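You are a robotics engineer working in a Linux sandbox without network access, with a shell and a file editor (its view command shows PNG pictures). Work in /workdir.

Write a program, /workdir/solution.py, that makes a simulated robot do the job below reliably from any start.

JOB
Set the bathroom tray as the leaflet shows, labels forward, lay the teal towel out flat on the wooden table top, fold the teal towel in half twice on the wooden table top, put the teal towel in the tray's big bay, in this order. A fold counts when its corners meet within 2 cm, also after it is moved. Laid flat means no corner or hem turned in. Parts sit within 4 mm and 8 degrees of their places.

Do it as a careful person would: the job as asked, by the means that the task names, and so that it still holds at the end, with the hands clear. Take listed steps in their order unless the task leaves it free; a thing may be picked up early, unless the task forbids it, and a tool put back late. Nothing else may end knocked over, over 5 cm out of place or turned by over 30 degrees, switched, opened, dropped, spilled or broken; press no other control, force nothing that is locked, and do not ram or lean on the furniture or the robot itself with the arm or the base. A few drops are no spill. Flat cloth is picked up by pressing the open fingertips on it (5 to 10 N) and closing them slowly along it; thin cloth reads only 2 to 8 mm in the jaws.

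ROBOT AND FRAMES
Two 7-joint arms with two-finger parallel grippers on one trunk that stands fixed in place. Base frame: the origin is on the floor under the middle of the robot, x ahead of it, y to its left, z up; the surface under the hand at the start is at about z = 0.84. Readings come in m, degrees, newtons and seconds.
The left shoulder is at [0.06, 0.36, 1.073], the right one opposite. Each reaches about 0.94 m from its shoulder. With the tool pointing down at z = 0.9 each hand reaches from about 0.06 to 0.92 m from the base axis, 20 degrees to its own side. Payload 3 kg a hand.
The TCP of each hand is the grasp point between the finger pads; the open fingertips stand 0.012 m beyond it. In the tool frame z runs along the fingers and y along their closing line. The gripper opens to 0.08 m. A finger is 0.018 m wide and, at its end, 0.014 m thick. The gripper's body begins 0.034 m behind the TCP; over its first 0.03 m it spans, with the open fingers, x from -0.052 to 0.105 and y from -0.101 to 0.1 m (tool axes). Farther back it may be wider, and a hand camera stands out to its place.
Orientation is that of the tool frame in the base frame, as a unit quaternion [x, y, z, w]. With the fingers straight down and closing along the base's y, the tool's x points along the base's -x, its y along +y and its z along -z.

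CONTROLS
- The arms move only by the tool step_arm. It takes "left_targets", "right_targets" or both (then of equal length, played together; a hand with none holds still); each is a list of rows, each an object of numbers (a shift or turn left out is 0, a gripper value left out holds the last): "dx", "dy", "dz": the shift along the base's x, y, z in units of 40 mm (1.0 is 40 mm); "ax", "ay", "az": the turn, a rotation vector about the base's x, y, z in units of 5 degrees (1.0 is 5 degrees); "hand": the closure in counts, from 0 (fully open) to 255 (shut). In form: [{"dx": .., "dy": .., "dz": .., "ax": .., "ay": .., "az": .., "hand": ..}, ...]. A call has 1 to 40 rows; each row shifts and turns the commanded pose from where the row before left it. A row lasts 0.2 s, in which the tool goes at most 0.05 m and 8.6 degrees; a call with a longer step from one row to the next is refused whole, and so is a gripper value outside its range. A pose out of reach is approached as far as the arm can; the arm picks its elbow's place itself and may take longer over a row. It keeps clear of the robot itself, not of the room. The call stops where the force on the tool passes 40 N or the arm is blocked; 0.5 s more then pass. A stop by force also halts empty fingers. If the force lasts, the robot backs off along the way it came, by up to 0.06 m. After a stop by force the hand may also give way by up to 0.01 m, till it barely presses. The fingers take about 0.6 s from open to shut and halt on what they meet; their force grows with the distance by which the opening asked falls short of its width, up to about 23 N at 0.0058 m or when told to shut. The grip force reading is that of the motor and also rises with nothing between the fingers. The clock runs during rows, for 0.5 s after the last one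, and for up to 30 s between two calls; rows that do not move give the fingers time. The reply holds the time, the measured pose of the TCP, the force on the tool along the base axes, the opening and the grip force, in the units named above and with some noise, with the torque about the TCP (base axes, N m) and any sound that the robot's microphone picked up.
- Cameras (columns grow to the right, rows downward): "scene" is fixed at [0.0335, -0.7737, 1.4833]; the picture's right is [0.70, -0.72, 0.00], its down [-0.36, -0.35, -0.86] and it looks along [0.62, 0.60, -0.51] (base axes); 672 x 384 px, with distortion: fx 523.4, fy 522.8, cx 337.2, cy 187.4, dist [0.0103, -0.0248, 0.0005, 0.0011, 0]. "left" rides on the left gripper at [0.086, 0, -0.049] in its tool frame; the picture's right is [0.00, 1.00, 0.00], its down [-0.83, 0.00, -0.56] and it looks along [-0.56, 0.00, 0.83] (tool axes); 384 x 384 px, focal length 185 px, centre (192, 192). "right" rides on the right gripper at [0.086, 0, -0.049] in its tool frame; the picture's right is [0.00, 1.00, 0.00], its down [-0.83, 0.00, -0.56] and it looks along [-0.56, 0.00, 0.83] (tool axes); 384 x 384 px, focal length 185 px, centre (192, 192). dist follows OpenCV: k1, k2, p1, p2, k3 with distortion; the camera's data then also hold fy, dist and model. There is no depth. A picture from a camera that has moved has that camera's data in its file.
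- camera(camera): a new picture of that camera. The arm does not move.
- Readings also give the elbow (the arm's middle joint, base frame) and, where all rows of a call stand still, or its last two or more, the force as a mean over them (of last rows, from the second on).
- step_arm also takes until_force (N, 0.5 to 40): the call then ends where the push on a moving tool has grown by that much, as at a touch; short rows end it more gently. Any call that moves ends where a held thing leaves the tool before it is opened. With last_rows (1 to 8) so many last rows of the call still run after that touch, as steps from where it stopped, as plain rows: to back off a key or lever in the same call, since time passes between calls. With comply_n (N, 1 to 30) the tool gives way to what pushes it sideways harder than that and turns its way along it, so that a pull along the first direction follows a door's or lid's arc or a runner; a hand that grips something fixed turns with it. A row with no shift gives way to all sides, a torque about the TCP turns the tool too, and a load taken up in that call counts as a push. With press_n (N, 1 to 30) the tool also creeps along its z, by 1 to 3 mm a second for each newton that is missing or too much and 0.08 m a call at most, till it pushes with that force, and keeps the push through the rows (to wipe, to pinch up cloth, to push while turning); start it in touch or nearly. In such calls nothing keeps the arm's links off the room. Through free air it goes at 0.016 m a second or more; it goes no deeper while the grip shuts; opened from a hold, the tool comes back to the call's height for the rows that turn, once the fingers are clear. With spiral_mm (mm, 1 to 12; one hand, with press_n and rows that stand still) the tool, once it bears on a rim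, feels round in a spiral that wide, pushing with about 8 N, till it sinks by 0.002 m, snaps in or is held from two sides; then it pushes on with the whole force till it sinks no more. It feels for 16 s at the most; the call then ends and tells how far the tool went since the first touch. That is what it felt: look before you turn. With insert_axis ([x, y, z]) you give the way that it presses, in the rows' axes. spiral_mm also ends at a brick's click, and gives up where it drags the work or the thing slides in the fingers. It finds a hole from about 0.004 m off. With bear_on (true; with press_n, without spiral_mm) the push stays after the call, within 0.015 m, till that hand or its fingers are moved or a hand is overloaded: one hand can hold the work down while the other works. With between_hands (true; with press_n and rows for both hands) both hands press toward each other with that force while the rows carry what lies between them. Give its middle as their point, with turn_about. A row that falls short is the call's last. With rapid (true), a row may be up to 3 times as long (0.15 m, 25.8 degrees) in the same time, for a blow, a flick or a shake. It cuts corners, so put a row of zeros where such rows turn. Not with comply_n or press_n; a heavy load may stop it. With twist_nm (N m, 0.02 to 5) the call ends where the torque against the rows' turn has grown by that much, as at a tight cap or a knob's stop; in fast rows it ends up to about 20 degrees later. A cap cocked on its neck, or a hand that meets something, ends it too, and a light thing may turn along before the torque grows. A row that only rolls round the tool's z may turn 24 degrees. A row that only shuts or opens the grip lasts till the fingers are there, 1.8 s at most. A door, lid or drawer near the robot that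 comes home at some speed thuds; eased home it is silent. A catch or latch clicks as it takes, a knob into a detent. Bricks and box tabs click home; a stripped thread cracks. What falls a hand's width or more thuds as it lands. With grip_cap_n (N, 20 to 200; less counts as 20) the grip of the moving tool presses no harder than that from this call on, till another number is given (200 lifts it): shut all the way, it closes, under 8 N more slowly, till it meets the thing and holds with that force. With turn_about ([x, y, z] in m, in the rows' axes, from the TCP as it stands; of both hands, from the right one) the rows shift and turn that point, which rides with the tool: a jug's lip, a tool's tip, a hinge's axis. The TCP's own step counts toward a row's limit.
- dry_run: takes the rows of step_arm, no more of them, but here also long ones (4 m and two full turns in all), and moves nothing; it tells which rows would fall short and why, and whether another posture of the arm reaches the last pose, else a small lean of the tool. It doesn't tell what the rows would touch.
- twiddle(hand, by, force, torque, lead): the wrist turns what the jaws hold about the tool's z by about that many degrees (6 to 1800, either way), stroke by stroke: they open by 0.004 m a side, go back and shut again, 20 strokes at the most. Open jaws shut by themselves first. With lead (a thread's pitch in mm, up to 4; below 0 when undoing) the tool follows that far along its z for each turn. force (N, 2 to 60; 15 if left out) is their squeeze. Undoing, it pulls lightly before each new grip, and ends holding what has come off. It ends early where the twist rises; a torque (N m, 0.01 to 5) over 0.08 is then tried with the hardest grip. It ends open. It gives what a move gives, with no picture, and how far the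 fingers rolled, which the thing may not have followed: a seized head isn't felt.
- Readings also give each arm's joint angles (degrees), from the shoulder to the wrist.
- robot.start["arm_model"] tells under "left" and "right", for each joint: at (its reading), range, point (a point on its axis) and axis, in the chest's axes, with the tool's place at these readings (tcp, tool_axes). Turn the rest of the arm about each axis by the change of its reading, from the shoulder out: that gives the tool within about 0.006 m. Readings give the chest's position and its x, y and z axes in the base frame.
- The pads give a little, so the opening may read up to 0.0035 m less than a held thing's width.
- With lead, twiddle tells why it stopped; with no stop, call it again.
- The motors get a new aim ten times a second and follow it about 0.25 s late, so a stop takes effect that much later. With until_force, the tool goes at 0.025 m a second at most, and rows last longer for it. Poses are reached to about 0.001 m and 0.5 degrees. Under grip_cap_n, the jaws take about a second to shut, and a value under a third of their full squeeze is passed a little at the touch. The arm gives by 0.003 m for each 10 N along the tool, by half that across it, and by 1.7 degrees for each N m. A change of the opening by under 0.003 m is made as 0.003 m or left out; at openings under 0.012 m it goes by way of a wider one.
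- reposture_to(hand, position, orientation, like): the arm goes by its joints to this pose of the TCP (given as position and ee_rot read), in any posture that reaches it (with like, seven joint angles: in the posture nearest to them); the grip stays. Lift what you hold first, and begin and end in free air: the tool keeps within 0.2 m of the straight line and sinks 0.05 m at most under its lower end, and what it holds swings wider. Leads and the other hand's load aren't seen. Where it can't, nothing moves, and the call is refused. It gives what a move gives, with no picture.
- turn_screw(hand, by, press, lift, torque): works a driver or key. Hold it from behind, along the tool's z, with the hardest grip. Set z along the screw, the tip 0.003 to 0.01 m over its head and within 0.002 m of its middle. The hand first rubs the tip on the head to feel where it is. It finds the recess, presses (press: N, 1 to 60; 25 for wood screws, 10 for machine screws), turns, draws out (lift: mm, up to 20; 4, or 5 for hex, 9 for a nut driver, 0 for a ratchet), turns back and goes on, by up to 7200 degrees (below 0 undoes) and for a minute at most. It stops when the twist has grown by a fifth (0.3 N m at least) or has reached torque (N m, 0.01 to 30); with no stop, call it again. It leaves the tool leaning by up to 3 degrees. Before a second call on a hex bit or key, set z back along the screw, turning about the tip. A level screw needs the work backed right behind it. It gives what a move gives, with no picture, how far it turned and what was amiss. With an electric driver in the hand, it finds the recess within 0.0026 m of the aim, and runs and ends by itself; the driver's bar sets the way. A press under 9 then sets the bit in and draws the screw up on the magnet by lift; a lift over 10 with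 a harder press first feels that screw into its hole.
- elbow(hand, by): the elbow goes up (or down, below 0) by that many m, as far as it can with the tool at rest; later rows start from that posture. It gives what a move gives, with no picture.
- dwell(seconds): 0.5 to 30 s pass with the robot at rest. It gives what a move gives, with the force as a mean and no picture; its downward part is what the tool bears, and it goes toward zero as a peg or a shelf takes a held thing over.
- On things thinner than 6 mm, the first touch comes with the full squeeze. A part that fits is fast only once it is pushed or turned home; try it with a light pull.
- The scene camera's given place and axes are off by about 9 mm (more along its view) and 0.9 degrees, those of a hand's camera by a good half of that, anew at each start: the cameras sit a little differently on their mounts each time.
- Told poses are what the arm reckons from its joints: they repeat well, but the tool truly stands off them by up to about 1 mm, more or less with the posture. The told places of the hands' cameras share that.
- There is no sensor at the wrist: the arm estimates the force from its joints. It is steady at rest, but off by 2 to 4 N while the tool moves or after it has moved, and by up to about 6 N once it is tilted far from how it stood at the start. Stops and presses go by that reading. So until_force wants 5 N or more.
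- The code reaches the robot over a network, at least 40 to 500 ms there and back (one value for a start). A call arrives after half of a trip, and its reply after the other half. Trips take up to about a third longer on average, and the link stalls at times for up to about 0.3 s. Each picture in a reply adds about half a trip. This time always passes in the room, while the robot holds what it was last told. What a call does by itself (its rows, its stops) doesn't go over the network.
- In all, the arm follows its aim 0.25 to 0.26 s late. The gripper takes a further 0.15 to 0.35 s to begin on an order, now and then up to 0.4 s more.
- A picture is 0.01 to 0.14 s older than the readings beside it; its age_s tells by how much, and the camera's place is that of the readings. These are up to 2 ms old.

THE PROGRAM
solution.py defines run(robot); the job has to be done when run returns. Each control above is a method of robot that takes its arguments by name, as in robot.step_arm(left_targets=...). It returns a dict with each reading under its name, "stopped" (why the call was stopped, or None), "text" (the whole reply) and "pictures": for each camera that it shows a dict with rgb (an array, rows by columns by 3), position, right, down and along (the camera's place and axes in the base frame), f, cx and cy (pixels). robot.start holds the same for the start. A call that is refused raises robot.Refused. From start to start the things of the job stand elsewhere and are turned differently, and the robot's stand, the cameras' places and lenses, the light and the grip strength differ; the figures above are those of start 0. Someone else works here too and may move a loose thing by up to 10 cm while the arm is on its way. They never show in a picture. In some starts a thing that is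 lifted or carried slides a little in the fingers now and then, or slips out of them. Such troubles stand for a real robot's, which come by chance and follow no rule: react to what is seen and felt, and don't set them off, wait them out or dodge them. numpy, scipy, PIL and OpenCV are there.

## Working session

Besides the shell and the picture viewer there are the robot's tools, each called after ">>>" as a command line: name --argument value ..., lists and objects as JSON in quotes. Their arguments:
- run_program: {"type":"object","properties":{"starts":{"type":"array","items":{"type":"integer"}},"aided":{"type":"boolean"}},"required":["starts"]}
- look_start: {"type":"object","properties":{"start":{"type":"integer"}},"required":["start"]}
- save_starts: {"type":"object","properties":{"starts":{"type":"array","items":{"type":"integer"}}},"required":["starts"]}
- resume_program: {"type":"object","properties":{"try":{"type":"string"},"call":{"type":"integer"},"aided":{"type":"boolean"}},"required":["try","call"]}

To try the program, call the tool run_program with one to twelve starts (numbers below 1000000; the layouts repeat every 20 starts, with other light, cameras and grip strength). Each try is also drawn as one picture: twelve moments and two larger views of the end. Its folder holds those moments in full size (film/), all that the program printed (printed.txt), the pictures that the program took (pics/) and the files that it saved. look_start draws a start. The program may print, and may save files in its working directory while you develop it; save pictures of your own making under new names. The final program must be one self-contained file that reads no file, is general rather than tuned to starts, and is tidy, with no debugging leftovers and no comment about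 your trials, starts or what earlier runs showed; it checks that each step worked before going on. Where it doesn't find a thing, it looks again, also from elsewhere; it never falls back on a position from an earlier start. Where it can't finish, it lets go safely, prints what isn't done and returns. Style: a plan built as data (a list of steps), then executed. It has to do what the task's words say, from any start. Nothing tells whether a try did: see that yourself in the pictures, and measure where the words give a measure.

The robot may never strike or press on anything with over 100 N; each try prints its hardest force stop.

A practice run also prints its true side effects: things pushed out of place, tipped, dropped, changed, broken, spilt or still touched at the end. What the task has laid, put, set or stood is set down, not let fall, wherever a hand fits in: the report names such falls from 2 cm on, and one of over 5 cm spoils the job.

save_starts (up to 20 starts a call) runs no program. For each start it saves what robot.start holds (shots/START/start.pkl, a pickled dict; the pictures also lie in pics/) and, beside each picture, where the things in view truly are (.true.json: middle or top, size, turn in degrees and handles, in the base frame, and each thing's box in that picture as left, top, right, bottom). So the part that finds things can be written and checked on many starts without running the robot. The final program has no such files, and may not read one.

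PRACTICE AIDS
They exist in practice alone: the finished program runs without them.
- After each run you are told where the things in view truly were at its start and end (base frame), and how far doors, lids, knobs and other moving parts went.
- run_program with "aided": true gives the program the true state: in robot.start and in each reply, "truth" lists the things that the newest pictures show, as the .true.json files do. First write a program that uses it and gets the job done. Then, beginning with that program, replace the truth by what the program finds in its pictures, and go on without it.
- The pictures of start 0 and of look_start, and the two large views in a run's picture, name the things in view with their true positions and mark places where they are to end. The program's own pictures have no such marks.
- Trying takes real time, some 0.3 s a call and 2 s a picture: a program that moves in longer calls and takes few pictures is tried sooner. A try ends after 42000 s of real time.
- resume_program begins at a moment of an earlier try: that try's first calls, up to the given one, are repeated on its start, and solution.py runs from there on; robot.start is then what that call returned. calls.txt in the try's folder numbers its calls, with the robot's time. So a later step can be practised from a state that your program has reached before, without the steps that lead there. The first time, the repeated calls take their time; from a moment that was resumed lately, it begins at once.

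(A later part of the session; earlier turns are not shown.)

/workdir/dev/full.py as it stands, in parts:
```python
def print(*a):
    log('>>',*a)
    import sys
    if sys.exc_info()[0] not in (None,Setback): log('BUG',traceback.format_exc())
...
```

>>> run_program --starts '[2012,2013,2014,2015,2016,2017,2018,2019,2020,2021,2022,2023]'

```text
start 2012: the program ran to its end; ended at 445 s after 249 calls; force stops 0; side effects: none; picture: runs/072_start2012/film.png
truly, at the start (base frame, m): shampoo refill middle [0.59, -0.095, 0.894], turned -60.0 degrees; shower gel refill middle [0.58, 0.033, 0.894], turned 156.0 degrees; body lotion refill middle [0.589, -0.164, 0.888], turned 144.0 degrees; tooth mug middle [0.5, 0.01, 0.887], turned -90.0 degrees; china soap dish middle [0.505, -0.082, 0.856], turned -10.0 degrees; lemon soap middle [0.417, -0.005, 0.856], turned -102.0 degrees; mug cover middle [0.415, -0.09, 0.854], turned -90.0 degrees; teal towel middle [0.511, -0.387, 0.86], its own corners [[0.591, -0.298, 0.843], [0.517, -0.372, 0.843], [0.339, -0.352, 0.843], [0.519, -0.549, 0.843]], 35% lying open; wooden table top top [0.745, -0.4, 0.84], turned -90.0 degrees; tray's big bay top [0.505, -0.036, 0.846], turned -90.0 degrees; stud press lever middle [0.856, -0.04, 1.162], turned to -0.0 degrees (shut 0.0, open 38.0); wooden bathroom tray middle [0.505, 0.01, 0.855], turned -90.0 degrees; stud press ram middle [0.905, -0.04, 0.986], slid to -0.0 (shut 0.0, open 0.046); face towel middle [0.77, 0.28, 1.039], its own corners [[0.902, 0.214, 1.037], [0.901, 0.219, 1.042], [0.64, 0.22, 1.043], [0.641, 0.216, 1.037]], 52% lying open; laundry scale pan middle [0.77, 0.28, 1.035], slid to 0.0003 (shut 0.0, open 0.03); yellow t-shirt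 middle [0.468, 0.307, 0.89], its own corners (two of the hem, then the upper outer ends) [[0.46, 0.387, 0.858], [0.471, 0.316, 0.857], [0.37, 0.258, 0.857], [0.544, 0.362, 0.857]], the middle of its top edge [0.444, 0.22, 0.864], 20% lying open
truly, at the end (base frame, m): shampoo refill middle [0.616, 0.107, 0.894], turned -89.0 degrees; shower gel refill middle [0.573, 0.108, 0.894], turned -91.0 degrees; body lotion refill middle [0.53, 0.107, 0.894], turned -92.0 degrees; tooth mug middle [0.478, 0.107, 0.887], turned -45.0 degrees; china soap dish middle [0.402, 0.109, 0.872], turned 90.0 degrees; lemon soap middle [0.402, 0.108, 0.883], turned -90.0 degrees; mug cover middle [0.479, 0.107, 0.923], turned -90.0 degrees; teal towel middle [0.509, -0.039, 0.859], its own corners [[0.611, 0.02, 0.854], [0.609, 0.018, 0.849], [0.614, 0.018, 0.866], [0.619, 0.023, 0.859]], 25% lying open; wooden table top top [0.745, -0.4, 0.84], turned -90.0 degrees; tray's big bay top [0.505, -0.036, 0.846], turned -90.0 degrees; small cream tub middle [0.472, 0.501, 0.902], turned -90.0 degrees; yellow t-shirt middle [0.468, 0.307, 0.89], its own corners (two of the hem, then the upper outer ends) [[0.46, 0.387, 0.858], [0.471, 0.316, 0.857], [0.37, 0.258, 0.857], [0.544, 0.362, 0.857]], the middle of its top edge [0.444, 0.22, 0.864], 20% lying open; small blue tub middle [0.459, 0.311, 0.894], turned -90.0 degrees
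truly, parts that move: stud press lever turns from 0 (shut) to 38 (open) degrees: -0 at the start, -0 to -0 on the way, -0 at the end; stud press ram slides from 0 (shut) to 46 (open) mm: -0 at the start, -0 to -0 on the way, -0 at the end; laundry scale pan slides from 0 (shut) to 30 (open) mm: 0.3 at the start, 0.3 to 0.3 on the way, 0.3 at the end; spray bottle trigger turns from 0 (shut) to 20 (open) degrees: -0 at the start, -0 to -0 on the way, -0 at the end
done: find the tray and its parts
done: set the orange bottle
done: set the green bottle
done: set the pink bottle
done: set the soap dish
done: set the soap
done: set the mug
done: set the mug cover
done: check the tray
done: lay the towel flat
done: fold the towel once
done: fold the towel again
done: put the towel in the bay
the job is done

start 2013: the program ran to its end; ended at 510 s after 296 calls; force stops 0; side effects: none; picture: runs/072_start2013/film.png
truly, at the start (base frame, m): shampoo refill middle [0.556, -0.111, 0.888], turned -138.0 degrees; shower gel refill middle [0.59, 0.07, 0.894], turned -125.0 degrees; body lotion refill middle [0.59, 0.012, 0.894], turned -70.0 degrees; tooth mug middle [0.484, 0.075, 0.887], turned -172.0 degrees; china soap dish middle [0.47, -0.036, 0.856], turned 173.0 degrees; lemon soap middle [0.399, 0.001, 0.856], turned -88.0 degrees; mug cover middle [0.392, -0.146, 0.848], turned 15.0 degrees; teal towel middle [0.511, -0.337, 0.86], its own corners [[0.591, -0.248, 0.843], [0.517, -0.322, 0.843], [0.339, -0.302, 0.843], [0.519, -0.499, 0.843]], 35% lying open; wooden table top top [0.745, -0.35, 0.84], turned -90.0 degrees; tray's big bay top [0.505, 0.014, 0.846], turned -90.0 degrees; stud press lever middle [0.856, 0.01, 1.162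], turned to -0.0 degrees (shut 0.0, open 38.0); wooden bathroom tray middle [0.505, 0.06, 0.855], turned -90.0 degrees; face towel middle [0.77, 0.33, 1.039], its own corners [[0.902, 0.263, 1.037], [0.901, 0.268, 1.042], [0.64, 0.27, 1.043], [0.641, 0.266, 1.037]], 52% lying open; laundry scale pan middle [0.77, 0.33, 1.035], slid to 0.0003 (shut 0.0, open 0.03); press stud middle [0.78, 0.025, 0.842], turned 90.0 degrees; stud press ram middle [0.905, 0.01, 0.986], slid to -0.0 (shut 0.0, open 0.046)
truly, at the end (base frame, m): shampoo refill middle [0.615, 0.158, 0.894], turned -91.0 degrees; shower gel refill middle [0.572, 0.159, 0.894], turned -90.0 degrees; body lotion refill middle [0.53, 0.157, 0.894], turned -90.0 degrees; tooth mug middle [0.478, 0.159, 0.887], turned -128.0 degrees; china soap dish middle [0.401, 0.158, 0.872], turned 90.0 degrees; lemon soap middle [0.401, 0.158, 0.883], turned -90.0 degrees; mug cover middle [0.477, 0.159, 0.923], turned 11.0 degrees; teal towel middle [0.505, 0.01, 0.858], its own corners [[0.608, 0.068, 0.854], [0.603, 0.068, 0.849], [0.606, 0.072, 0.868], [0.613, 0.073, 0.859]], 26% lying open; wooden table top top [0.745, -0.35, 0.84], turned -90.0 degrees; tray's big bay top [0.505, 0.014, 0.846], turned -90.0 degrees; small cream tub middle [0.472, 0.551, 0.902], turned -90.0 degrees; yellow t-shirt middle [0.468, 0.357, 0.89], its own corners (two of the hem, then the upper outer ends) [[0.46, 0.437, 0.858], [0.471, 0.365, 0.857], [0.37, 0.308, 0.857], [0.544, 0.412, 0.857]], the middle of its top edge [0.444, 0.269, 0.864], 20% lying open; small blue tub middle [0.459, 0.361, 0.894], turned -90.0 degrees
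truly, parts that move: stud press lever turns from 0 (shut) to 38 (open) degrees: -0 at the start, -0 to -0 on the way, -0 at the end; laundry scale pan slides from 0 (shut) to 30 (open) mm: 0.3 at the start, 0.3 to 0.3 on the way, 0.3 at the end; stud press ram slides from 0 (shut) to 46 (open) mm: -0 at the start, -0 to -0 on the way, -0 at the end; spray bottle trigger turns from 0 (shut) to 20 (open) degrees: -0 at the start, -0 to -0 on the way, -0 at the end
done: find the tray and its parts
done: set the orange bottle
done: set the green bottle
done: set the pink bottle
done: set the soap dish
done: set the soap
done: set the mug
setback: set the mug cover: the mug cover is not in the fingers
done: set the mug cover
done: check the tray
done: lay the towel flat
done: fold the towel once
done: fold the towel again
done: put the towel in the bay
the job is done

start 2014: the program ran to its end; ended at 560 s after 310 calls; force stops 0; side effects: none; picture: runs/072_start2014/film.png
truly, at the start (base frame, m): shampoo refill middle [0.45, -0.059, 0.888], turned 149.0 degrees; shower gel refill middle [0.54, 0.145, 0.894], turned -111.0 degrees; body lotion refill middle [0.54, 0.062, 0.894], turned -70.0 degrees; tooth mug middle [0.45, 0.11, 0.887], turned -90.0 degrees; china soap dish middle [0.455, 0.018, 0.856], turned -10.0 degrees; lemon soap middle [0.356, 0.013, 0.856], turned 164.0 degrees; mug cover middle [0.36, -0.082, 0.848], turned -153.0 degrees; teal towel middle [0.461, -0.287, 0.86], its own corners [[0.541, -0.198, 0.843], [0.467, -0.272, 0.843], [0.289, -0.252, 0.843], [0.469, -0.449, 0.843]], 35% lying open; wooden table top top [0.695, -0.3, 0.84], turned -90.0 degrees; tray's big bay top [0.455, 0.064, 0.846], turned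 -90.0 degrees; wooden bathroom tray middle [0.455, 0.11, 0.855], turned -90.0 degrees; film sleeve middle [0.6, -0.6, 0.84], its own corners [[0.66, -0.68, 0.84], [0.66, -0.52, 0.84], [0.54, -0.52, 0.84], [0.54, -0.68, 0.84]], 100% lying open; bathroom tray leaflet middle [0.795, -0.425, 0.973], turned -90.0 degrees; stud press lever middle [0.806, 0.06, 1.162], turned to -0.0 degrees (shut 0.0, open 38.0); press stud middle [0.73, 0.04, 0.842], turned 90.0 degrees; press stud middle [0.73, 0.075, 0.842], turned 90.0 degrees
truly, at the end (base frame, m): shampoo refill middle [0.566, 0.209, 0.894], turned -91.0 degrees; shower gel refill middle [0.522, 0.21, 0.894], turned -91.0 degrees; body lotion refill middle [0.48, 0.21, 0.894], turned -91.0 degrees; tooth mug middle [0.427, 0.209, 0.887], turned -45.0 degrees; china soap dish middle [0.351, 0.21, 0.872], turned 91.0 degrees; lemon soap middle [0.351, 0.209, 0.883], turned 90.0 degrees; mug cover middle [0.427, 0.209, 0.923], turned -122.0 degrees; teal towel middle [0.459, 0.065, 0.858], its own corners [[0.563, 0.128, 0.854], [0.562, 0.121, 0.849], [0.557, 0.127, 0.866], [0.572, 0.122, 0.857]], 26% lying open; wooden table top top [0.695, -0.3, 0.84], turned -90.0 degrees; tray's big bay top [0.455, 0.065, 0.846], turned -90.0 degrees; yellow t-shirt middle [0.418, 0.407, 0.89], its own corners (two of the hem, then the upper outer ends) [[0.41, 0.487, 0.858], [0.421, 0.415, 0.857], [0.32, 0.358, 0.857], [0.494, 0.462, 0.857]], the middle of its top edge [0.394, 0.32, 0.864], 20% lying open; small cream tub middle [0.422, 0.601, 0.902], turned -90.0 degrees; small blue tub middle [0.409, 0.411, 0.894], turned -90.0 degrees; face towel middle [0.719, 0.38, 1.039], its own corners [[0.852, 0.313, 1.037], [0.851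, 0.319, 1.043], [0.59, 0.32, 1.043], [0.59, 0.316, 1.037]], 52% lying open; laundry scale pan middle [0.72, 0.38, 1.035], slid to 0.0001 (shut 0.0, open 0.03); film sleeve middle [0.6, -0.6, 0.84], its own corners [[0.66, -0.68, 0.84], [0.66, -0.52, 0.84], [0.54, -0.52, 0.84], [0.54, -0.68, 0.84]], 100% lying open
truly, parts that move: stud press lever turns from 0 (shut) to 38 (open) degrees: -0 at the start, -0 to -0 on the way, -0 at the end; stud press ram slides from 0 (shut) to 46 (open) mm: -0 at the start, -0 to -0 on the way, -0 at the end; laundry scale pan slides from 0 (shut) to 30 (open) mm: 0.3 at the start, 0 to 0.3 on the way, 0.1 at the end; bag sealer arm turns from 0 (shut) to 24 (open) degrees: -0 at the start, -0 to -0 on the way, -0 at the end
done: find the tray and its parts
done: set the orange bottle
done: set the green bottle
setback: set the pink bottle: the pink bottle does not go into its place
done: set the pink bottle
done: set the soap dish
done: set the soap
done: set the mug
done: set the mug cover
done: check the tray
done: lay the towel flat
done: fold the towel once
done: fold the towel again
done: put the towel in the bay
the job is done

start 2015: the program ran to its end; ended at 416 s after 241 calls; force stops 1, the hardest at 40 N; side effects: none; picture: runs/072_start2015/film.png
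truly, at the start (base frame, m): shampoo refill middle [0.59, -0.045, 0.894], turned -60.0 degrees; shower gel refill middle [0.568, 0.093, 0.894], turned -89.0 degrees; body lotion refill middle [0.59, 0.012, 0.894], turned -70.0 degrees; tooth mug middle [0.5, 0.06, 0.887], turned -90.0 degrees; china soap dish middle [0.505, -0.032, 0.856], turned -10.0 degrees; lemon soap middle [0.417, 0.045, 0.856], turned -102.0 degrees; mug cover middle [0.415, -0.04, 0.854], turned -90.0 degrees; teal towel middle [0.511, -0.337, 0.86], its own corners [[0.591, -0.248, 0.843], [0.517, -0.322, 0.843], [0.339, -0.302, 0.843], [0.519, -0.499, 0.843]], 35% lying open; wooden table top top [0.745, -0.35, 0.84], turned -90.0 degrees; tray's big bay top [0.505, 0.014, 0.846], turned -90.0 degrees; stud press lever middle [0.856, 0.01, 1.162], turned to -0.0 degrees (shut 0.0, open 38.0); face towel middle [0.77, 0.33, 1.039], its own corners [[0.902, 0.264, 1.037], [0.901, 0.269, 1.042], [0.64, 0.27, 1.043], [0.641, 0.266, 1.037]], 52% lying open; wooden bathroom tray middle [0.505, 0.06, 0.855], turned -90.0 degrees; laundry scale pan middle [0.77, 0.33, 1.035], slid to 0.0003 (shut 0.0, open 0.03); press stud middle [0.78, 0.025, 0.842], turned 90.0 degrees; stud press ram middle [0.905, 0.01, 0.986], slid to -0.0 (shut 0.0, open 0.046)
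truly, at the end (base frame, m): shampoo refill middle [0.616, 0.159, 0.894], turned -90.0 degrees; shower gel refill middle [0.573, 0.159, 0.894], turned -90.0 degrees; body lotion refill middle [0.532, 0.159, 0.894], turned -90.0 degrees; tooth mug middle [0.478, 0.159, 0.887], turned -44.0 degrees; china soap dish middle [0.401, 0.158, 0.872], turned 90.0 degrees; lemon soap middle [0.401, 0.159, 0.883], turned -90.0 degrees; mug cover middle [0.478, 0.158, 0.923], turned -44.0 degrees; teal towel middle [0.501, 0.008, 0.858], its own corners [[0.599, 0.081, 0.855], [0.597, 0.076, 0.849], [0.594, 0.078, 0.867], [0.602, 0.077, 0.859]], 26% lying open; wooden table top top [0.745, -0.35, 0.84], turned -90.0 degrees; tray's big bay top [0.505, 0.014, 0.846], turned -90.0 degrees; small cream tub middle [0.472, 0.551, 0.902], turned -90.0 degrees; yellow t-shirt middle [0.468, 0.357, 0.89], its own corners (two of the hem, then the upper outer ends) [[0.46, 0.437, 0.858], [0.471, 0.366, 0.857], [0.37, 0.308, 0.857], [0.544, 0.412, 0.857]], the middle of its top edge [0.444, 0.27, 0.864], 20% lying open; small blue tub middle [0.459, 0.361, 0.894], turned -90.0 degrees
truly, parts that move: stud press lever turns from 0 (shut) to 38 (open) degrees: -0 at the start, -0 to -0 on the way, -0 at the end; laundry scale pan slides from 0 (shut) to 30 (open) mm: 0.3 at the start, 0.3 to 0.3 on the way, 0.3 at the end; stud press ram slides from 0 (shut) to 46 (open) mm: -0 at the start, -0 to -0 on the way, -0 at the end; spray bottle trigger turns from 0 (shut) to 20 (open) degrees: -0 at the start, -0 to -0 on the way, -0 at the end; bag sealer arm turns from 0 (shut) to 24 (open) degrees: -0 at the start, -0 to -0 on the way, -0 at the end
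done: find the tray and its parts
done: set the orange bottle
done: set the green bottle
done: set the pink bottle
done: set the soap dish
done: set the soap
done: set the mug
done: set the mug cover
done: check the tray
done: lay the towel flat
done: fold the towel once
done: fold the towel again
done: put the towel in the bay
the job is done

start 2016: the program ran to its end; ended at 554 s after 274 calls; force stops 0; side effects: none; picture: runs/072_start2016/film.png
truly, at the start (base frame, m): shampoo refill middle [0.54, -0.145, 0.894], turned -60.0 degrees; shower gel refill middle [0.521, -0.028, 0.894], turned 88.0 degrees; body lotion refill middle [0.54, -0.088, 0.894], turned -70.0 degrees; tooth mug middle [0.45, -0.04, 0.887], turned -90.0 degrees; china soap dish middle [0.455, -0.132, 0.856], turned -10.0 degrees; lemon soap middle [0.367, -0.055, 0.856], turned -102.0 degrees; mug cover middle [0.365, -0.14, 0.854], turned -90.0 degrees; teal towel middle [0.461, -0.437, 0.86], its own corners [[0.541, -0.348, 0.843], [0.467, -0.422, 0.843], [0.289, -0.402, 0.843], [0.469, -0.599, 0.843]], 35% lying open; wooden table top top [0.695, -0.45, 0.84], turned -90.0 degrees; tray's big bay top [0.455, -0.086, 0.846], turned -90.0 degrees; wooden bathroom tray middle [0.455, -0.04, 0.855], turned -90.0 degrees; stud press lever middle [0.806, -0.09, 1.162], turned to -0.0 degrees (shut 0.0, open 38.0); face towel middle [0.72, 0.23, 1.039], its own corners [[0.852, 0.164, 1.037], [0.851, 0.169, 1.042], [0.59, 0.17, 1.043], [0.591, 0.166, 1.037]], 52% lying open; laundry scale pan middle [0.72, 0.23, 1.035], slid to 0.0003 (shut 0.0, open 0.03); yellow t-shirt middle [0.418, 0.257, 0.89], its own corners (two of the hem, then the upper outer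 ends) [[0.41, 0.337, 0.858], [0.421, 0.265, 0.857], [0.32, 0.208, 0.857], [0.494, 0.312, 0.857]], the middle of its top edge [0.394, 0.17, 0.864], 20% lying open; small blue tub middle [0.409, 0.261, 0.894], turned -90.0 degrees
truly, at the end (base frame, m): shampoo refill middle [0.566, 0.058, 0.894], turned -93.0 degrees; shower gel refill middle [0.523, 0.057, 0.894], turned -92.0 degrees; body lotion refill middle [0.48, 0.058, 0.894], turned -90.0 degrees; tooth mug middle [0.428, 0.057, 0.887], turned -45.0 degrees; china soap dish middle [0.351, 0.059, 0.872], turned 90.0 degrees; lemon soap middle [0.352, 0.058, 0.883], turned -89.0 degrees; mug cover middle [0.427, 0.057, 0.923], turned -90.0 degrees; teal towel middle [0.463, -0.081, 0.857], its own corners [[0.574, -0.023, 0.853], [0.564, -0.018, 0.849], [0.562, -0.032, 0.866], [0.577, -0.031, 0.858]], 27% lying open; wooden table top top [0.695, -0.45, 0.84], turned -90.0 degrees; tray's big bay top [0.455, -0.086, 0.846], turned -90.0 degrees; yellow t-shirt middle [0.418, 0.257, 0.89], its own corners (two of the hem, then the upper outer ends) [[0.41, 0.337, 0.858], [0.421, 0.265, 0.857], [0.32, 0.208, 0.857], [0.494, 0.312, 0.857]], the middle of its top edge [0.394, 0.17, 0.864], 20% lying open; small blue tub middle [0.409, 0.261, 0.894], turned -90.0 degrees
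truly, parts that move: stud press lever turns from 0 (shut) to 38 (open) degrees: -0 at the start, -0 to -0 on the way, -0 at the end; laundry scale pan slides from 0 (shut) to 30 (open) mm: 0.3 at the start, 0.3 to 0.3 on the way, 0.3 at the end; stud press ram slides from 0 (shut) to 46 (open) mm: -0 at the start, -0 to -0 on the way, -0 at the end; bag sealer arm turns from 0 (shut) to 24 (open) degrees: -0 at the start, -0 to -0 on the way, -0 at the end
done: find the tray and its parts
done: set the orange bottle
done: set the green bottle
done: set the pink bottle
done: set the soap dish
done: set the soap
done: set the mug
done: set the mug cover
done: check the tray
done: lay the towel flat
done: fold the towel once
done: fold the towel again
done: put the towel in the bay
the job is done

start 2017: the program ran to its end; ended at 455 s after 239 calls; force stops 0; side effects: none; picture: runs/072_start2017/film.png
truly, at the start (base frame, m): shampoo refill middle [0.566, -0.058, 0.888], turned -102.0 degrees; shower gel refill middle [0.618, 0.13, 0.894], turned -24.0 degrees; body lotion refill middle [0.64, 0.062, 0.894], turned -70.0 degrees; tooth mug middle [0.55, 0.11, 0.887], turned -90.0 degrees; china soap dish middle [0.555, 0.018, 0.856], turned -10.0 degrees; lemon soap middle [0.494, -0.094, 0.85], turned -174.0 degrees; mug cover middle [0.466, 0.025, 0.854], turned -93.0 degrees; teal towel middle [0.561, -0.287, 0.86], its own corners [[0.641, -0.198, 0.843], [0.567, -0.272, 0.843], [0.389, -0.252, 0.843], [0.569, -0.449, 0.843]], 35% lying open; wooden table top top [0.795, -0.3, 0.84], turned -90.0 degrees; tray's big bay top [0.555, 0.064, 0.846], turned -90.0 degrees; wooden bathroom tray middle [0.555, 0.11, 0.855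], turned -90.0 degrees; yellow t-shirt middle [0.518, 0.407, 0.89], its own corners (two of the hem, then the upper outer ends) [[0.51, 0.487, 0.858], [0.521, 0.416, 0.857], [0.42, 0.358, 0.857], [0.594, 0.462, 0.857]], the middle of its top edge [0.494, 0.32, 0.864], 20% lying open; stud press lever middle [0.906, 0.06, 1.162], turned to -0.0 degrees (shut 0.0, open 38.0); face towel middle [0.82, 0.38, 1.039], its own corners [[0.952, 0.314, 1.037], [0.951, 0.319, 1.042], [0.69, 0.32, 1.043], [0.691, 0.316, 1.037]], 52% lying open; laundry scale pan middle [0.82, 0.38, 1.035], slid to 0.0003 (shut 0.0, open 0.03); small blue tub middle [0.509, 0.411, 0.894], turned -90.0 degrees
truly, at the end (base frame, m): shampoo refill middle [0.666, 0.208, 0.894], turned -91.0 degrees; shower gel refill middle [0.624, 0.207, 0.894], turned -92.0 degrees; body lotion refill middle [0.581, 0.209, 0.894], turned -94.0 degrees; tooth mug middle [0.528, 0.207, 0.887], turned -45.0 degrees; china soap dish middle [0.452, 0.207, 0.872], turned 91.0 degrees; lemon soap middle [0.452, 0.208, 0.883], turned -90.0 degrees; mug cover middle [0.528, 0.208, 0.923], turned -94.0 degrees; teal towel middle [0.556, 0.065, 0.857], its own corners [[0.66, 0.123, 0.854], [0.656, 0.124, 0.849], [0.653, 0.126, 0.866], [0.668, 0.123, 0.859]], 26% lying open; wooden table top top [0.795, -0.3, 0.84], turned -90.0 degrees; tray's big bay top [0.555, 0.064, 0.846], turned -90.0 degrees; small blue tub middle [0.509, 0.411, 0.894], turned -90.0 degrees; small cream tub middle [0.522, 0.601, 0.902], turned -90.0 degrees
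truly, parts that move: stud press lever turns from 0 (shut) to 38 (open) degrees: -0 at the start, -0 to -0 on the way, -0 at the end; laundry scale pan slides from 0 (shut) to 30 (open) mm: 0.3 at the start, 0.3 to 0.3 on the way, 0.3 at the end; stud press ram slides from 0 (shut) to 46 (open) mm: -0 at the start, -0 to -0 on the way, -0 at the end; spray bottle trigger turns from 0 (shut) to 20 (open) degrees: -0 at the start, -0 to -0 on the way, -0 at the end; bag sealer arm turns from 0 (shut) to 24 (open) degrees: -0 at the start, -0 to -0 on the way, -0 at the end
done: find the tray and its parts
done: set the orange bottle
done: set the green bottle
done: set the pink bottle
done: set the soap dish
done: set the soap
done: set the mug
done: set the mug cover
done: check the tray
done: lay the towel flat
done: fold the towel once
done: fold the towel again
done: put the towel in the bay
the job is done

start 2018: the program ran to its end; ended at 459 s after 248 calls; force stops 0; side effects: none; picture: runs/072_start2018/film.png
truly, at the start (base frame, m): shampoo refill middle [0.546, -0.009, 0.888], turned -112.0 degrees; shower gel refill middle [0.474, -0.011, 0.888], turned 7.0 degrees; body lotion refill middle [0.59, 0.112, 0.894], turned -70.0 degrees; tooth mug middle [0.52, 0.139, 0.887], turned 5.0 degrees; china soap dish middle [0.505, 0.068, 0.856], turned -10.0 degrees; lemon soap middle [0.417, 0.145, 0.856], turned -102.0 degrees; mug cover middle [0.415, 0.06, 0.854], turned -90.0 degrees; teal towel middle [0.511, -0.237, 0.86], its own corners [[0.591, -0.148, 0.843], [0.517, -0.222, 0.843], [0.339, -0.202, 0.843], [0.519, -0.399, 0.843]], 35% lying open; wooden table top top [0.745, -0.25, 0.84], turned -90.0 degrees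; tray's big bay top [0.505, 0.114, 0.846], turned -90.0 degrees; stud press lever middle [0.856, 0.11, 1.162], turned to -0.0 degrees (shut 0.0, open 38.0); bathroom tray leaflet middle [0.845, -0.375, 0.973], turned -90.0 degrees; face towel middle [0.769, 0.43, 1.039], its own corners [[0.902, 0.364, 1.037], [0.901, 0.369, 1.042], [0.64, 0.37, 1.043], [0.64, 0.366, 1.037]], 52% lying open; wooden bathroom tray middle [0.505, 0.16, 0.855], turned -90.0 degrees; laundry scale pan middle [0.77, 0.43, 1.035], slid to 0.0003 (shut 0.0, open 0.03); film sleeve middle [0.65, -0.55, 0.84], its own corners [[0.71, -0.63, 0.84], [0.71, -0.47, 0.84], [0.59, -0.47, 0.84], [0.59, -0.63, 0.84]], 100% lying open
truly, at the end (base frame, m): shampoo refill middle [0.614, 0.26, 0.894], turned -91.0 degrees; shower gel refill middle [0.573, 0.258, 0.894], turned -92.0 degrees; body lotion refill middle [0.53, 0.259, 0.894], turned -91.0 degrees; tooth mug middle [0.477, 0.257, 0.887], turned 50.0 degrees; china soap dish middle [0.402, 0.259, 0.872], turned 90.0 degrees; lemon soap middle [0.401, 0.26, 0.883], turned -90.0 degrees; mug cover middle [0.478, 0.257, 0.923], turned -45.0 degrees; teal towel middle [0.517, 0.114, 0.859], its own corners [[0.615, 0.177, 0.854], [0.614, 0.173, 0.849], [0.614, 0.179, 0.866], [0.62, 0.18, 0.859]], 25% lying open; wooden table top top [0.745, -0.25, 0.84], turned -90.0 degrees; tray's big bay top [0.505, 0.114, 0.846], turned -90.0 degrees; yellow t-shirt middle [0.468, 0.457, 0.89], its own corners (two of the hem, then the upper outer ends) [[0.46, 0.537, 0.858], [0.471, 0.466, 0.857], [0.37, 0.408, 0.857], [0.544, 0.512, 0.857]], the middle of its top edge [0.444, 0.37, 0.864], 20% lying open; small blue tub middle [0.459, 0.461, 0.894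], turned -90.0 degrees
truly, parts that move: stud press lever turns from 0 (shut) to 38 (open) degrees: -0 at the start, -0 to -0 on the way, -0 at the end; laundry scale pan slides from 0 (shut) to 30 (open) mm: 0.3 at the start, 0.3 to 0.3 on the way, 0.3 at the end; stud press ram slides from 0 (shut) to 46 (open) mm: -0 at the start, -0 to -0 on the way, -0 at the end; bag sealer arm turns from 0 (shut) to 24 (open) degrees: -0 at the start, -0 to -0 on the way, -0 at the end
done: find the tray and its parts
done: set the orange bottle
done: set the green bottle
done: set the pink bottle
done: set the soap dish
done: set the soap
done: set the mug
done: set the mug cover
done: check the tray
done: lay the towel flat
done: fold the towel once
done: fold the towel again
done: put the towel in the bay
the job is done

start 2019: the program ran to its end; ended at 456 s after 248 calls; force stops 0; side effects: none; picture: runs/072_start2019/film.png
truly, at the start (base frame, m): shampoo refill middle [0.64, 0.005, 0.894], turned -60.0 degrees; shower gel refill middle [0.526, -0.06, 0.888], turned 121.0 degrees; body lotion refill middle [0.64, 0.062, 0.894], turned -70.0 degrees; tooth mug middle [0.556, 0.118, 0.887], turned 92.0 degrees; china soap dish middle [0.555, 0.018, 0.856], turned -10.0 degrees; lemon soap middle [0.467, 0.095, 0.856], turned -102.0 degrees; mug cover middle [0.465, 0.01, 0.854], turned -90.0 degrees; teal towel middle [0.561, -0.287, 0.86], its own corners [[0.641, -0.198, 0.843], [0.567, -0.272, 0.843], [0.389, -0.252, 0.843], [0.569, -0.449, 0.843]], 35% lying open; wooden table top top [0.795, -0.3, 0.84], turned -90.0 degrees; tray's big bay top [0.555, 0.064, 0.846], turned -90.0 degrees; small cream tub middle [0.522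, 0.601, 0.902], turned -90.0 degrees; yellow t-shirt middle [0.518, 0.407, 0.89], its own corners (two of the hem, then the upper outer ends) [[0.51, 0.487, 0.858], [0.521, 0.415, 0.857], [0.42, 0.358, 0.857], [0.594, 0.462, 0.857]], the middle of its top edge [0.494, 0.319, 0.864], 20% lying open; small blue tub middle [0.509, 0.411, 0.894], turned -90.0 degrees; film sleeve middle [0.7, -0.6, 0.84], its own corners [[0.76, -0.68, 0.84], [0.76, -0.52, 0.84], [0.64, -0.52, 0.84], [0.64, -0.68, 0.84]], 100% lying open; bathroom tray leaflet middle [0.895, -0.425, 0.973], turned -90.0 degrees
truly, at the end (base frame, m): tooth mug middle [0.526, 0.209, 0.887], turned 137.0 degrees; china soap dish middle [0.451, 0.209, 0.872], turned 90.0 degrees; lemon soap middle [0.451, 0.209, 0.883], turned -89.0 degrees; teal towel middle [0.557, 0.067, 0.857], its own corners [[0.669, 0.126, 0.849], [0.651, 0.129, 0.849], [0.657, 0.123, 0.866], [0.669, 0.118, 0.855]], 27% lying open; wooden table top top [0.795, -0.3, 0.84], turned -90.0 degrees; tray's big bay top [0.555, 0.064, 0.846], turned -90.0 degrees; small blue tub middle [0.509, 0.411, 0.894], turned -90.0 degrees; small cream tub middle [0.522, 0.601, 0.902], turned -90.0 degrees
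truly, parts that move: stud press lever turns from 0 (shut) to 38 (open) degrees: -0 at the start, -0 to -0 on the way, -0 at the end; laundry scale pan slides from 0 (shut) to 30 (open) mm: 0.3 at the start, 0.3 to 0.3 on the way, 0.3 at the end; stud press ram slides from 0 (shut) to 46 (open) mm: -0 at the start, -0 to -0 on the way, -0 at the end; spray bottle trigger turns from 0 (shut) to 20 (open) degrees: -0 at the start, -0 to -0 on the way, -0 at the end
done: find the tray and its parts
done: set the orange bottle
done: set the green bottle
done: set the pink bottle
done: set the soap dish
done: set the soap
done: set the mug
done: set the mug cover
done: check the tray
done: lay the towel flat
done: fold the towel once
done: fold the towel again
done: put the towel in the bay
the job is done

start 2020: the program ran to its end; ended at 493 s after 276 calls; force stops 0; side effects: none; picture: runs/072_start2020/film.png
truly, at the start (base frame, m): shampoo refill middle [0.64, 0.005, 0.894], turned -60.0 degrees; shower gel refill middle [0.64, 0.12, 0.894], turned -125.0 degrees; body lotion refill middle [0.64, 0.062, 0.894], turned -70.0 degrees; tooth mug middle [0.55, 0.11, 0.887], turned -90.0 degrees; china soap dish middle [0.555, 0.018, 0.856], turned -10.0 degrees; lemon soap middle [0.467, 0.095, 0.856], turned -102.0 degrees; mug cover middle [0.465, 0.01, 0.854], turned -90.0 degrees; teal towel middle [0.561, -0.287, 0.86], its own corners [[0.641, -0.198, 0.843], [0.567, -0.272, 0.843], [0.389, -0.252, 0.843], [0.569, -0.449, 0.843]], 35% lying open; wooden table top top [0.795, -0.3, 0.84], turned -90.0 degrees; tray's big bay top [0.555, 0.064, 0.846], turned -90.0 degrees; wooden bathroom tray middle [0.555, 0.11, 0.855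], turned -90.0 degrees; yellow t-shirt middle [0.518, 0.407, 0.89], its own corners (two of the hem, then the upper outer ends) [[0.51, 0.487, 0.858], [0.521, 0.416, 0.857], [0.42, 0.358, 0.857], [0.594, 0.462, 0.857]], the middle of its top edge [0.494, 0.32, 0.864], 20% lying open; small blue tub middle [0.509, 0.411, 0.894], turned -90.0 degrees; face towel middle [0.82, 0.38, 1.039], its own corners [[0.952, 0.314, 1.037], [0.951, 0.319, 1.042], [0.69, 0.32, 1.043], [0.691, 0.316, 1.037]], 52% lying open; laundry scale pan middle [0.82, 0.38, 1.035], slid to 0.0003 (shut 0.0, open 0.03); stud press lever middle [0.906, 0.06, 1.162], turned to -0.0 degrees (shut 0.0, open 38.0)
truly, at the end (base frame, m): shampoo refill middle [0.665, 0.21, 0.894], turned -91.0 degrees; shower gel refill middle [0.623, 0.209, 0.894], turned -90.0 degrees; body lotion refill middle [0.58, 0.208, 0.894], turned -90.0 degrees; tooth mug middle [0.527, 0.207, 0.887], turned -45.0 degrees; china soap dish middle [0.451, 0.21, 0.872], turned 90.0 degrees; lemon soap middle [0.449, 0.208, 0.883], turned -90.0 degrees; mug cover middle [0.526, 0.207, 0.923], turned -44.0 degrees; teal towel middle [0.56, 0.069, 0.857], its own corners [[0.662, 0.13, 0.854], [0.662, 0.124, 0.849], [0.659, 0.136, 0.865], [0.668, 0.13, 0.86]], 26% lying open; wooden table top top [0.795, -0.3, 0.84], turned -90.0 degrees; tray's big bay top [0.555, 0.065, 0.846], turned -90.0 degrees; yellow t-shirt middle [0.518, 0.407, 0.89], its own corners (two of the hem, then the upper outer ends) [[0.51, 0.487, 0.858], [0.521, 0.416, 0.857], [0.42, 0.358, 0.857], [0.594, 0.462, 0.857]], the middle of its top edge [0.494, 0.32, 0.864], 20% lying open; small blue tub middle [0.509, 0.411, 0.894], turned -90.0 degrees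; small cream tub middle [0.522, 0.601, 0.902], turned -90.0 degrees
truly, parts that move: laundry scale pan slides from 0 (shut) to 30 (open) mm: 0.3 at the start, 0.3 to 0.3 on the way, 0.3 at the end; stud press lever turns from 0 (shut) to 38 (open) degrees: -0 at the start, -0 to -0 on the way, -0 at the end; stud press ram slides from 0 (shut) to 46 (open) mm: -0 at the start, -0 to -0 on the way, -0 at the end; spray bottle trigger turns from 0 (shut) to 20 (open) degrees: -0 at the start, -0 to -0 on the way, -0 at the end; bag sealer arm turns from 0 (shut) to 24 (open) degrees: -0 at the start, -0 to -0 on the way, -0 at the end
done: find the tray and its parts
done: set the orange bottle
done: set the green bottle
done: set the pink bottle
done: set the soap dish
done: set the soap
done: set the mug
done: set the mug cover
done: check the tray
done: lay the towel flat
done: fold the towel once
done: fold the towel again
done: put the towel in the bay
the job is done

start 2021: the program ran to its end; ended at 482 s after 262 calls; force stops 0; side effects: none; picture: runs/072_start2021/film.png
truly, at the start (base frame, m): shampoo refill middle [0.514, -0.16, 0.888], turned 31.0 degrees; shower gel refill middle [0.523, 0.019, 0.894], turned 11.0 degrees; body lotion refill middle [0.541, -0.073, 0.894], turned 133.0 degrees; tooth mug middle [0.456, 0.024, 0.887], turned 69.0 degrees; china soap dish middle [0.455, -0.082, 0.856], turned -10.0 degrees; lemon soap middle [0.367, -0.005, 0.856], turned -102.0 degrees; mug cover middle [0.365, -0.09, 0.854], turned -90.0 degrees; teal towel middle [0.461, -0.387, 0.86], its own corners [[0.541, -0.298, 0.843], [0.467, -0.372, 0.843], [0.289, -0.352, 0.843], [0.469, -0.549, 0.843]], 35% lying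 open; wooden table top top [0.695, -0.4, 0.84], turned -90.0 degrees; tray's big bay top [0.455, -0.036, 0.846], turned -90.0 degrees; small cream tub middle [0.422, 0.501, 0.902], turned -90.0 degrees; yellow t-shirt middle [0.418, 0.307, 0.89], its own corners (two of the hem, then the upper outer ends) [[0.41, 0.387, 0.858], [0.421, 0.315, 0.857], [0.32, 0.258, 0.857], [0.494, 0.362, 0.857]], the middle of its top edge [0.394, 0.22, 0.864], 20% lying open; small blue tub middle [0.409, 0.311, 0.894], turned -90.0 degrees; face towel middle [0.72, 0.28, 1.039], its own corners [[0.852, 0.214, 1.037], [0.851, 0.219, 1.042], [0.59, 0.22, 1.043], [0.591, 0.216, 1.037]], 52% lying open; laundry scale pan middle [0.72, 0.28, 1.035], slid to 0.0003 (shut 0.0, open 0.03); laundry scale middle [0.716, 0.28, 0.915], turned -90.0 degrees
truly, at the end (base frame, m): shampoo refill middle [0.565, 0.109, 0.894], turned -90.0 degrees; shower gel refill middle [0.522, 0.108, 0.894], turned -91.0 degrees; body lotion refill middle [0.482, 0.107, 0.894], turned -88.0 degrees; tooth mug middle [0.427, 0.108, 0.887], turned 54.0 degrees; china soap dish middle [0.351, 0.109, 0.872], turned 91.0 degrees; lemon soap middle [0.351, 0.109, 0.883], turned -89.0 degrees; mug cover middle [0.427, 0.108, 0.923], turned -45.0 degrees; teal towel middle [0.457, -0.034, 0.858], its own corners [[0.566, 0.019, 0.853], [0.559, 0.023, 0.849], [0.564, 0.017, 0.865], [0.565, 0.027, 0.858]], 26% lying open; wooden table top top [0.695, -0.4, 0.84], turned -90.0 degrees; tray's big bay top [0.455, -0.036, 0.846], turned -90.0 degrees; yellow t-shirt middle [0.418, 0.307, 0.89], its own corners (two of the hem, then the upper outer ends) [[0.41, 0.387, 0.858], [0.421, 0.315, 0.857], [0.32, 0.258, 0.857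], [0.494, 0.362, 0.857]], the middle of its top edge [0.394, 0.22, 0.864], 20% lying open; small blue tub middle [0.409, 0.311, 0.894], turned -90.0 degrees
truly, parts that move: laundry scale pan slides from 0 (shut) to 30 (open) mm: 0.3 at the start, 0.2 to 0.3 on the way, 0.2 at the end; stud press lever turns from 0 (shut) to 38 (open) degrees: -0 at the start, -0 to -0 on the way, -0 at the end; stud press ram slides from 0 (shut) to 46 (open) mm: -0 at the start, -0 to -0 on the way, -0 at the end; spray bottle trigger turns from 0 (shut) to 20 (open) degrees: -0 at the start, -0 to -0 on the way, -0 at the end; bag sealer arm turns from 0 (shut) to 24 (open) degrees: -0 at the start, -0 to -0 on the way, -0 at the end
done: find the tray and its parts
done: set the orange bottle
done: set the green bottle
setback: set the pink bottle: stopped in row 4 (left hand): the held thing left the tool; the commanded pose is now the measured one
done: set the pink bottle
done: set the soap dish
done: set the soap
done: set the mug
done: set the mug cover
done: check the tray
done: lay the towel flat
done: fold the towel once
done: fold the towel again
done: put the towel in the bay
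the job is done

start 2022: the program ran to its end; ended at 641 s after 321 calls; force stops 0; side effects: none; picture: runs/072_start2022/film.png
truly, at the start (base frame, m): shampoo refill middle [0.54, -0.095, 0.894], turned -60.0 degrees; shower gel refill middle [0.54, 0.02, 0.894], turned -125.0 degrees; body lotion refill middle [0.54, -0.038, 0.894], turned -70.0 degrees; tooth mug middle [0.466, 0.023, 0.887], turned -28.0 degrees; china soap dish middle [0.455, -0.082, 0.856], turned -10.0 degrees; lemon soap middle [0.367, -0.005, 0.856], turned -102.0 degrees; mug cover middle [0.365, -0.09, 0.854], turned -90.0 degrees; teal towel middle [0.461, -0.387, 0.86], its own corners [[0.541, -0.298, 0.843], [0.467, -0.372, 0.843], [0.289, -0.352, 0.843], [0.469, -0.549, 0.843]], 35% lying open; wooden table top top [0.695, -0.4, 0.84], turned -90.0 degrees; tray's big bay top [0.455, -0.036, 0.846], turned -90.0 degrees; wooden bathroom tray middle [0.455, 0.01, 0.855], turned -90.0 degrees; yellow t-shirt middle [0.418, 0.307, 0.89], its own corners (two of the hem, then the upper outer ends) [[0.41, 0.387, 0.858], [0.421, 0.315, 0.857], [0.32, 0.258, 0.857], [0.494, 0.362, 0.857]], the middle of its top edge [0.394, 0.22, 0.864], 20% lying open; press stud middle [0.73, -0.06, 0.842], turned 90.0 degrees; stud press lever middle [0.806, -0.04, 1.162], turned to -0.0 degrees (shut 0.0, open 38.0); press stud middle [0.73, -0.095, 0.842], turned 90.0 degrees; small blue tub middle [0.409, 0.311, 0.894], turned -90.0 degrees
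truly, at the end (base frame, m): shower gel refill middle [0.522, 0.108, 0.894], turned -90.0 degrees; body lotion refill middle [0.48, 0.107, 0.894], turned -93.0 degrees; tooth mug middle [0.428, 0.109, 0.887], turned -30.0 degrees; china soap dish middle [0.351, 0.107, 0.872], turned 90.0 degrees; lemon soap middle [0.351, 0.109, 0.883], turned -90.0 degrees; mug cover middle [0.428, 0.109, 0.923], turned -90.0 degrees; teal towel middle [0.449, -0.039, 0.857], its own corners [[0.549, 0.025, 0.854], [0.548, 0.022, 0.849], [0.548, 0.022, 0.866], [0.557, 0.023, 0.859]], 26% lying open; wooden table top top [0.695, -0.4, 0.84], turned -90.0 degrees; tray's big bay top [0.455, -0.036, 0.846], turned -90.0 degrees; small cream tub middle [0.426, 0.504, 0.902], turned -90.0 degrees; yellow t-shirt middle [0.418, 0.307, 0.89], its own corners (two of the hem, then the upper outer ends) [[0.41, 0.387, 0.858], [0.421, 0.315, 0.857], [0.32, 0.258, 0.857], [0.494, 0.362, 0.857]], the middle of its top edge [0.394, 0.22, 0.864], 20% lying open; small blue tub middle [0.409, 0.311, 0.894], turned -90.0 degrees
truly, parts that move: stud press lever turns from 0 (shut) to 38 (open) degrees: -0 at the start, -0 to -0 on the way, -0 at the end; laundry scale pan slides from 0 (shut) to 30 (open) mm: 0.3 at the start, 0.3 to 0.3 on the way, 0.3 at the end; stud press ram slides from 0 (shut) to 46 (open) mm: -0 at the start, -0 to -0 on the way, -0 at the end; spray bottle trigger turns from 0 (shut) to 20 (open) degrees: -0 at the start, -0 to -0 on the way, -0 at the end
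done: find the tray and its parts
done: set the orange bottle
done: set the green bottle
done: set the pink bottle
done: set the soap dish
done: set the soap
setback: set the mug: stopped in row 4 (right hand): the held thing left the tool; the commanded pose is now the measured one
setback: set the mug: stopped in row 4 (right hand): the held thing left the tool; the commanded pose is now the measured one
done: set the mug
done: set the mug cover
done: check the tray
done: lay the towel flat
done: fold the towel once
done: fold the towel again
done: put the towel in the bay
the job is done

start 2023: the program ran to its end; ended at 515 s after 274 calls; force stops 0; side effects: none; picture: runs/072_start2023/film.png
truly, at the start (base frame, m): shampoo refill middle [0.532, -0.163, 0.888], turned 2.0 degrees; shower gel refill middle [0.561, 0.02, 0.894], turned 81.0 degrees; body lotion refill middle [0.59, -0.038, 0.894], turned -70.0 degrees; tooth mug middle [0.5, 0.01, 0.887], turned -90.0 degrees; china soap dish middle [0.505, -0.082, 0.856], turned -10.0 degrees; lemon soap middle [0.417, -0.005, 0.856], turned -102.0 degrees; mug cover middle [0.401, -0.095, 0.854], turned 74.0 degrees; teal towel middle [0.511, -0.387, 0.86], its own corners [[0.591, -0.298, 0.843], [0.517, -0.372, 0.843], [0.339, -0.352, 0.843], [0.519, -0.549, 0.843]], 35% lying open; wooden table top top [0.745, -0.4, 0.84], turned -90.0 degrees; tray's big bay top [0.505, -0.036, 0.846], turned -90.0 degrees; wooden bathroom tray middle [0.505, 0.01, 0.855], turned -90.0 degrees; stud press lever middle [0.856, -0.04, 1.162], turned to -0.0 degrees (shut 0.0, open 38.0); press stud middle [0.78, -0.095, 0.842], turned 90.0 degrees; press stud middle [0.78, -0.13, 0.842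], turned 90.0 degrees; face towel middle [0.77, 0.28, 1.039], its own corners [[0.902, 0.213, 1.037], [0.901, 0.218, 1.042], [0.64, 0.22, 1.043], [0.641, 0.216, 1.037]], 52% lying open; laundry scale pan middle [0.77, 0.28, 1.035], slid to 0.0003 (shut 0.0, open 0.03)
truly, at the end (base frame, m): shampoo refill middle [0.615, 0.109, 0.894], turned -92.0 degrees; shower gel refill middle [0.574, 0.108, 0.894], turned -92.0 degrees; tooth mug middle [0.477, 0.108, 0.887], turned -45.0 degrees; china soap dish middle [0.401, 0.109, 0.872], turned 90.0 degrees; lemon soap middle [0.402, 0.108, 0.883], turned -89.0 degrees; mug cover middle [0.477, 0.109, 0.923], turned 117.0 degrees; teal towel middle [0.515, -0.039, 0.858], its own corners [[0.615, 0.027, 0.854], [0.613, 0.026, 0.849], [0.61, 0.023, 0.866], [0.626, 0.027, 0.859]], 27% lying open; wooden table top top [0.745, -0.4, 0.84], turned -90.0 degrees; tray's big bay top [0.505, -0.036, 0.846], turned -90.0 degrees; small cream tub middle [0.472, 0.501, 0.902], turned -90.0 degrees; yellow t-shirt middle [0.468, 0.307, 0.89], its own corners (two of the hem, then the upper outer ends) [[0.46, 0.387, 0.858], [0.471, 0.315, 0.857], [0.37, 0.258, 0.857], [0.544, 0.362, 0.857]], the middle of its top edge [0.444, 0.219, 0.864], 20% lying open; small blue tub middle [0.459, 0.311, 0.894], turned -90.0 degrees
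truly, parts that move: stud press lever turns from 0 (shut) to 38 (open) degrees: -0 at the start, -0 to -0 on the way, -0 at the end; laundry scale pan slides from 0 (shut) to 30 (open) mm: 0.3 at the start, 0.3 to 0.3 on the way, 0.3 at the end; stud press ram slides from 0 (shut) to 46 (open) mm: -0 at the start, -0 to -0 on the way, -0 at the end; spray bottle trigger turns from 0 (shut) to 20 (open) degrees: -0 at the start, -0 to -0 on the way, -0 at the end
done: find the tray and its parts
done: set the orange bottle
done: set the green bottle
setback: set the pink bottle: stopped in row 4 (left hand): the held thing left the tool; the commanded pose is now the measured one
done: set the pink bottle
done: set the soap dish
done: set the soap
done: set the mug
done: set the mug cover
done: check the tray
done: lay the towel flat
done: fold the towel once
done: fold the towel again
done: put the towel in the bay
the job is done
```

```bash
cd /workdir; python3 - <<'E'
import numpy as np
C={2012:[[611,20,854],[609,18,849],[614,18,866],[619,23,859]],
2013:[[608,68,854],[603,68,849],[606,72,868],[613,73,859]],
2014:[[563,128,854],[562,121,849],[557,127,866],[572,122,857]],
2015:[[599,81,855],[597,76,849],[594,78,867],[602,77,859]],
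2016:[[574,-23,853],[564,-18,849],[562,-32,866],[577,-31,858]],
2017:[[660,123,854],[656,124,849],[653,126,866],[668,123,859]],
2018:[[615,177,854],[614,173,849],[614,179,866],[620,180,859]],
2019:[[669,126,849],[651,129,849],[657,123,866],[669,118,855]],
2020:[[662,130,854],[662,124,849],[659,136,865],[668,130,860]],
2021:[[566,19,853],[559,23,849],[564,17,865],[565,27,858]],
2022:[[549,25,854],[548,22,849],[548,22,866],[557,23,859]],
2023:[[615,27,854],[613,26,849],[610,23,866],[626,27,859]]}
for k,c in C.items():
    c=np.array(c,float); D=c[:,None]-c[None]
    print(k,'xy %.1f'%np.linalg.norm(D[...,:2],axis=2).max(),'3d %.1f'%np.linalg.norm(D,axis=2).max())
E
ls runs/072_start2019 runs/072_start2019/pics | head -30; cat dev/t_rp.py | head -40; cat dev/rp.py | head -40
```

```text
2012 xy 11.2 3d 17.7
2013 xy 11.2 3d 19.6
2014 xy 15.8 3d 18.7
2015 xy 8.1 3d 18.4
2016 xy 18.4 3d 22.1
2017 xy 15.3 3d 17.4
2018 xy 9.2 3d 18.0
2019 xy 21.1 3d 21.9
2020 xy 12.4 3d 20.2
2021 xy 10.0 3d 17.8
2022 xy 9.1 3d 17.0
2023 xy 16.5 3d 17.9
runs/072_start2019:
calls.txt
film
film.png
pics
printed.txt
solution.py

runs/072_start2019/pics:
000_left.json
000_left.png
000_right.json
000_right.png
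000_scene.json
000_scene.png
003_left.json
003_left.png
006_left.json
006_left.png
008_left.json
008_left.png
010_left.json
010_left.png
014_right.json
014_right.png
017_right.json
017_right.png
019_right.json
019_right.png
021_right.json
exec(open('/workdir/dev/rp.py').read())
d='/workdir/runs/066_start2010'; tray,mount=calib(d); print(tray,mount); S=setter(tray); ims=[]
for ns in ((95,97),(197,199,201,203),(221,223),(236,238),(256,259),(276,278),(296,298),(301,303,306,308),(310,312,314,316)):
    V=[view(f'{d}/pics/{n:03d}_left.png',mount) for n in ns]
    if len(ns)>2: print('   tray',np.round((fit_tray(V,tray)[0]-tray)*[1e3,1e3,1e3,1],1))
    print(ns,[read(S,V,p) for p in (ORANGE,GREEN,PINK)]); row=[band(v,S,GREEN) for v in V]; ims.append(np.hstack(row+[0*row[0]]*(4-len(row))))
cv2.imwrite('/workdir/v/a.png',np.vstack(ims))
"""Replays the vision on a clean run's own pictures."""
import sys,json,glob,cv2
for f in 'core see find room tray'.split(): exec(open(f'/workdir/dev/{f}.py').read())
CAM=np.array([[0,1,0],[-.829,0,-.559],[-.559,0,.829]]).T
def view(f,mount=np.zeros(6),width=.08):
    p=json.load(open(f[:-4]+'.json')); p['rgb']=cv2.imread(f)[:,:,::-1].copy(); A=np.array([p['right'],p['down'],p['along']]).T; T=A@CAM.T
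    return View(p,np.array(p['position'])-T@[.086,0,-.049],T,width,mount)
def calib(d):
    V=[view(f) for f in sorted(glob.glob(d+'/pics/*_left.png'))[1:5]]; tray,mount,met=fit_tray(V,spot_tray(V[0]),np.zeros(6)); return tray,mount
def setter(tray):
    S=TraySetter(None,None); S.tray=S.first_tray=tray; S.places={p:S.seat(p) for p in PARTS}; return S
def read(S,V,part):
    r=[]
    for like,sharp,place,hidden in S.fits(V,part,[S.seat(part)],.003): h,seen=label_heading(V,part,place,hidden); r.append('%s %+.1f%s'%(part.colour,wrap(h-S.seat(part)[3]),'' if seen else '?'))
    return r[0]
def band(v,S,part):
    a=np.radians(np.linspace(90,270,181))+math.radians(S.tray[3]); z=np.linspace(.075,.015,60); P=S.seat(part)[:3]+np.stack([.016*np.cos(a)+0*z[:,None],.016*np.sin(a)+0*z[:,None],z[:,None]+0*a],-1)
    q=np.float32(v.pixels(P)); im=cv2.remap(np.uint8(v.rgb[:,:,::-1]),q[...,0],q[...,1],cv2.INTER_CUBIC); im[:,((v.origin-P[30])[:,:2]*np.c_[np.cos(a),np.sin(a)]).sum(1)<0]=0
    im=np.uint8(np.clip(im*1.4,0,255)); im[:6,[90-int(LABEL_HALF_ARC),90,90+int(LABEL_HALF_ARC)]]=(0,0,255); return cv2.resize(im,None,fx=1.6,fy=1.6)
```

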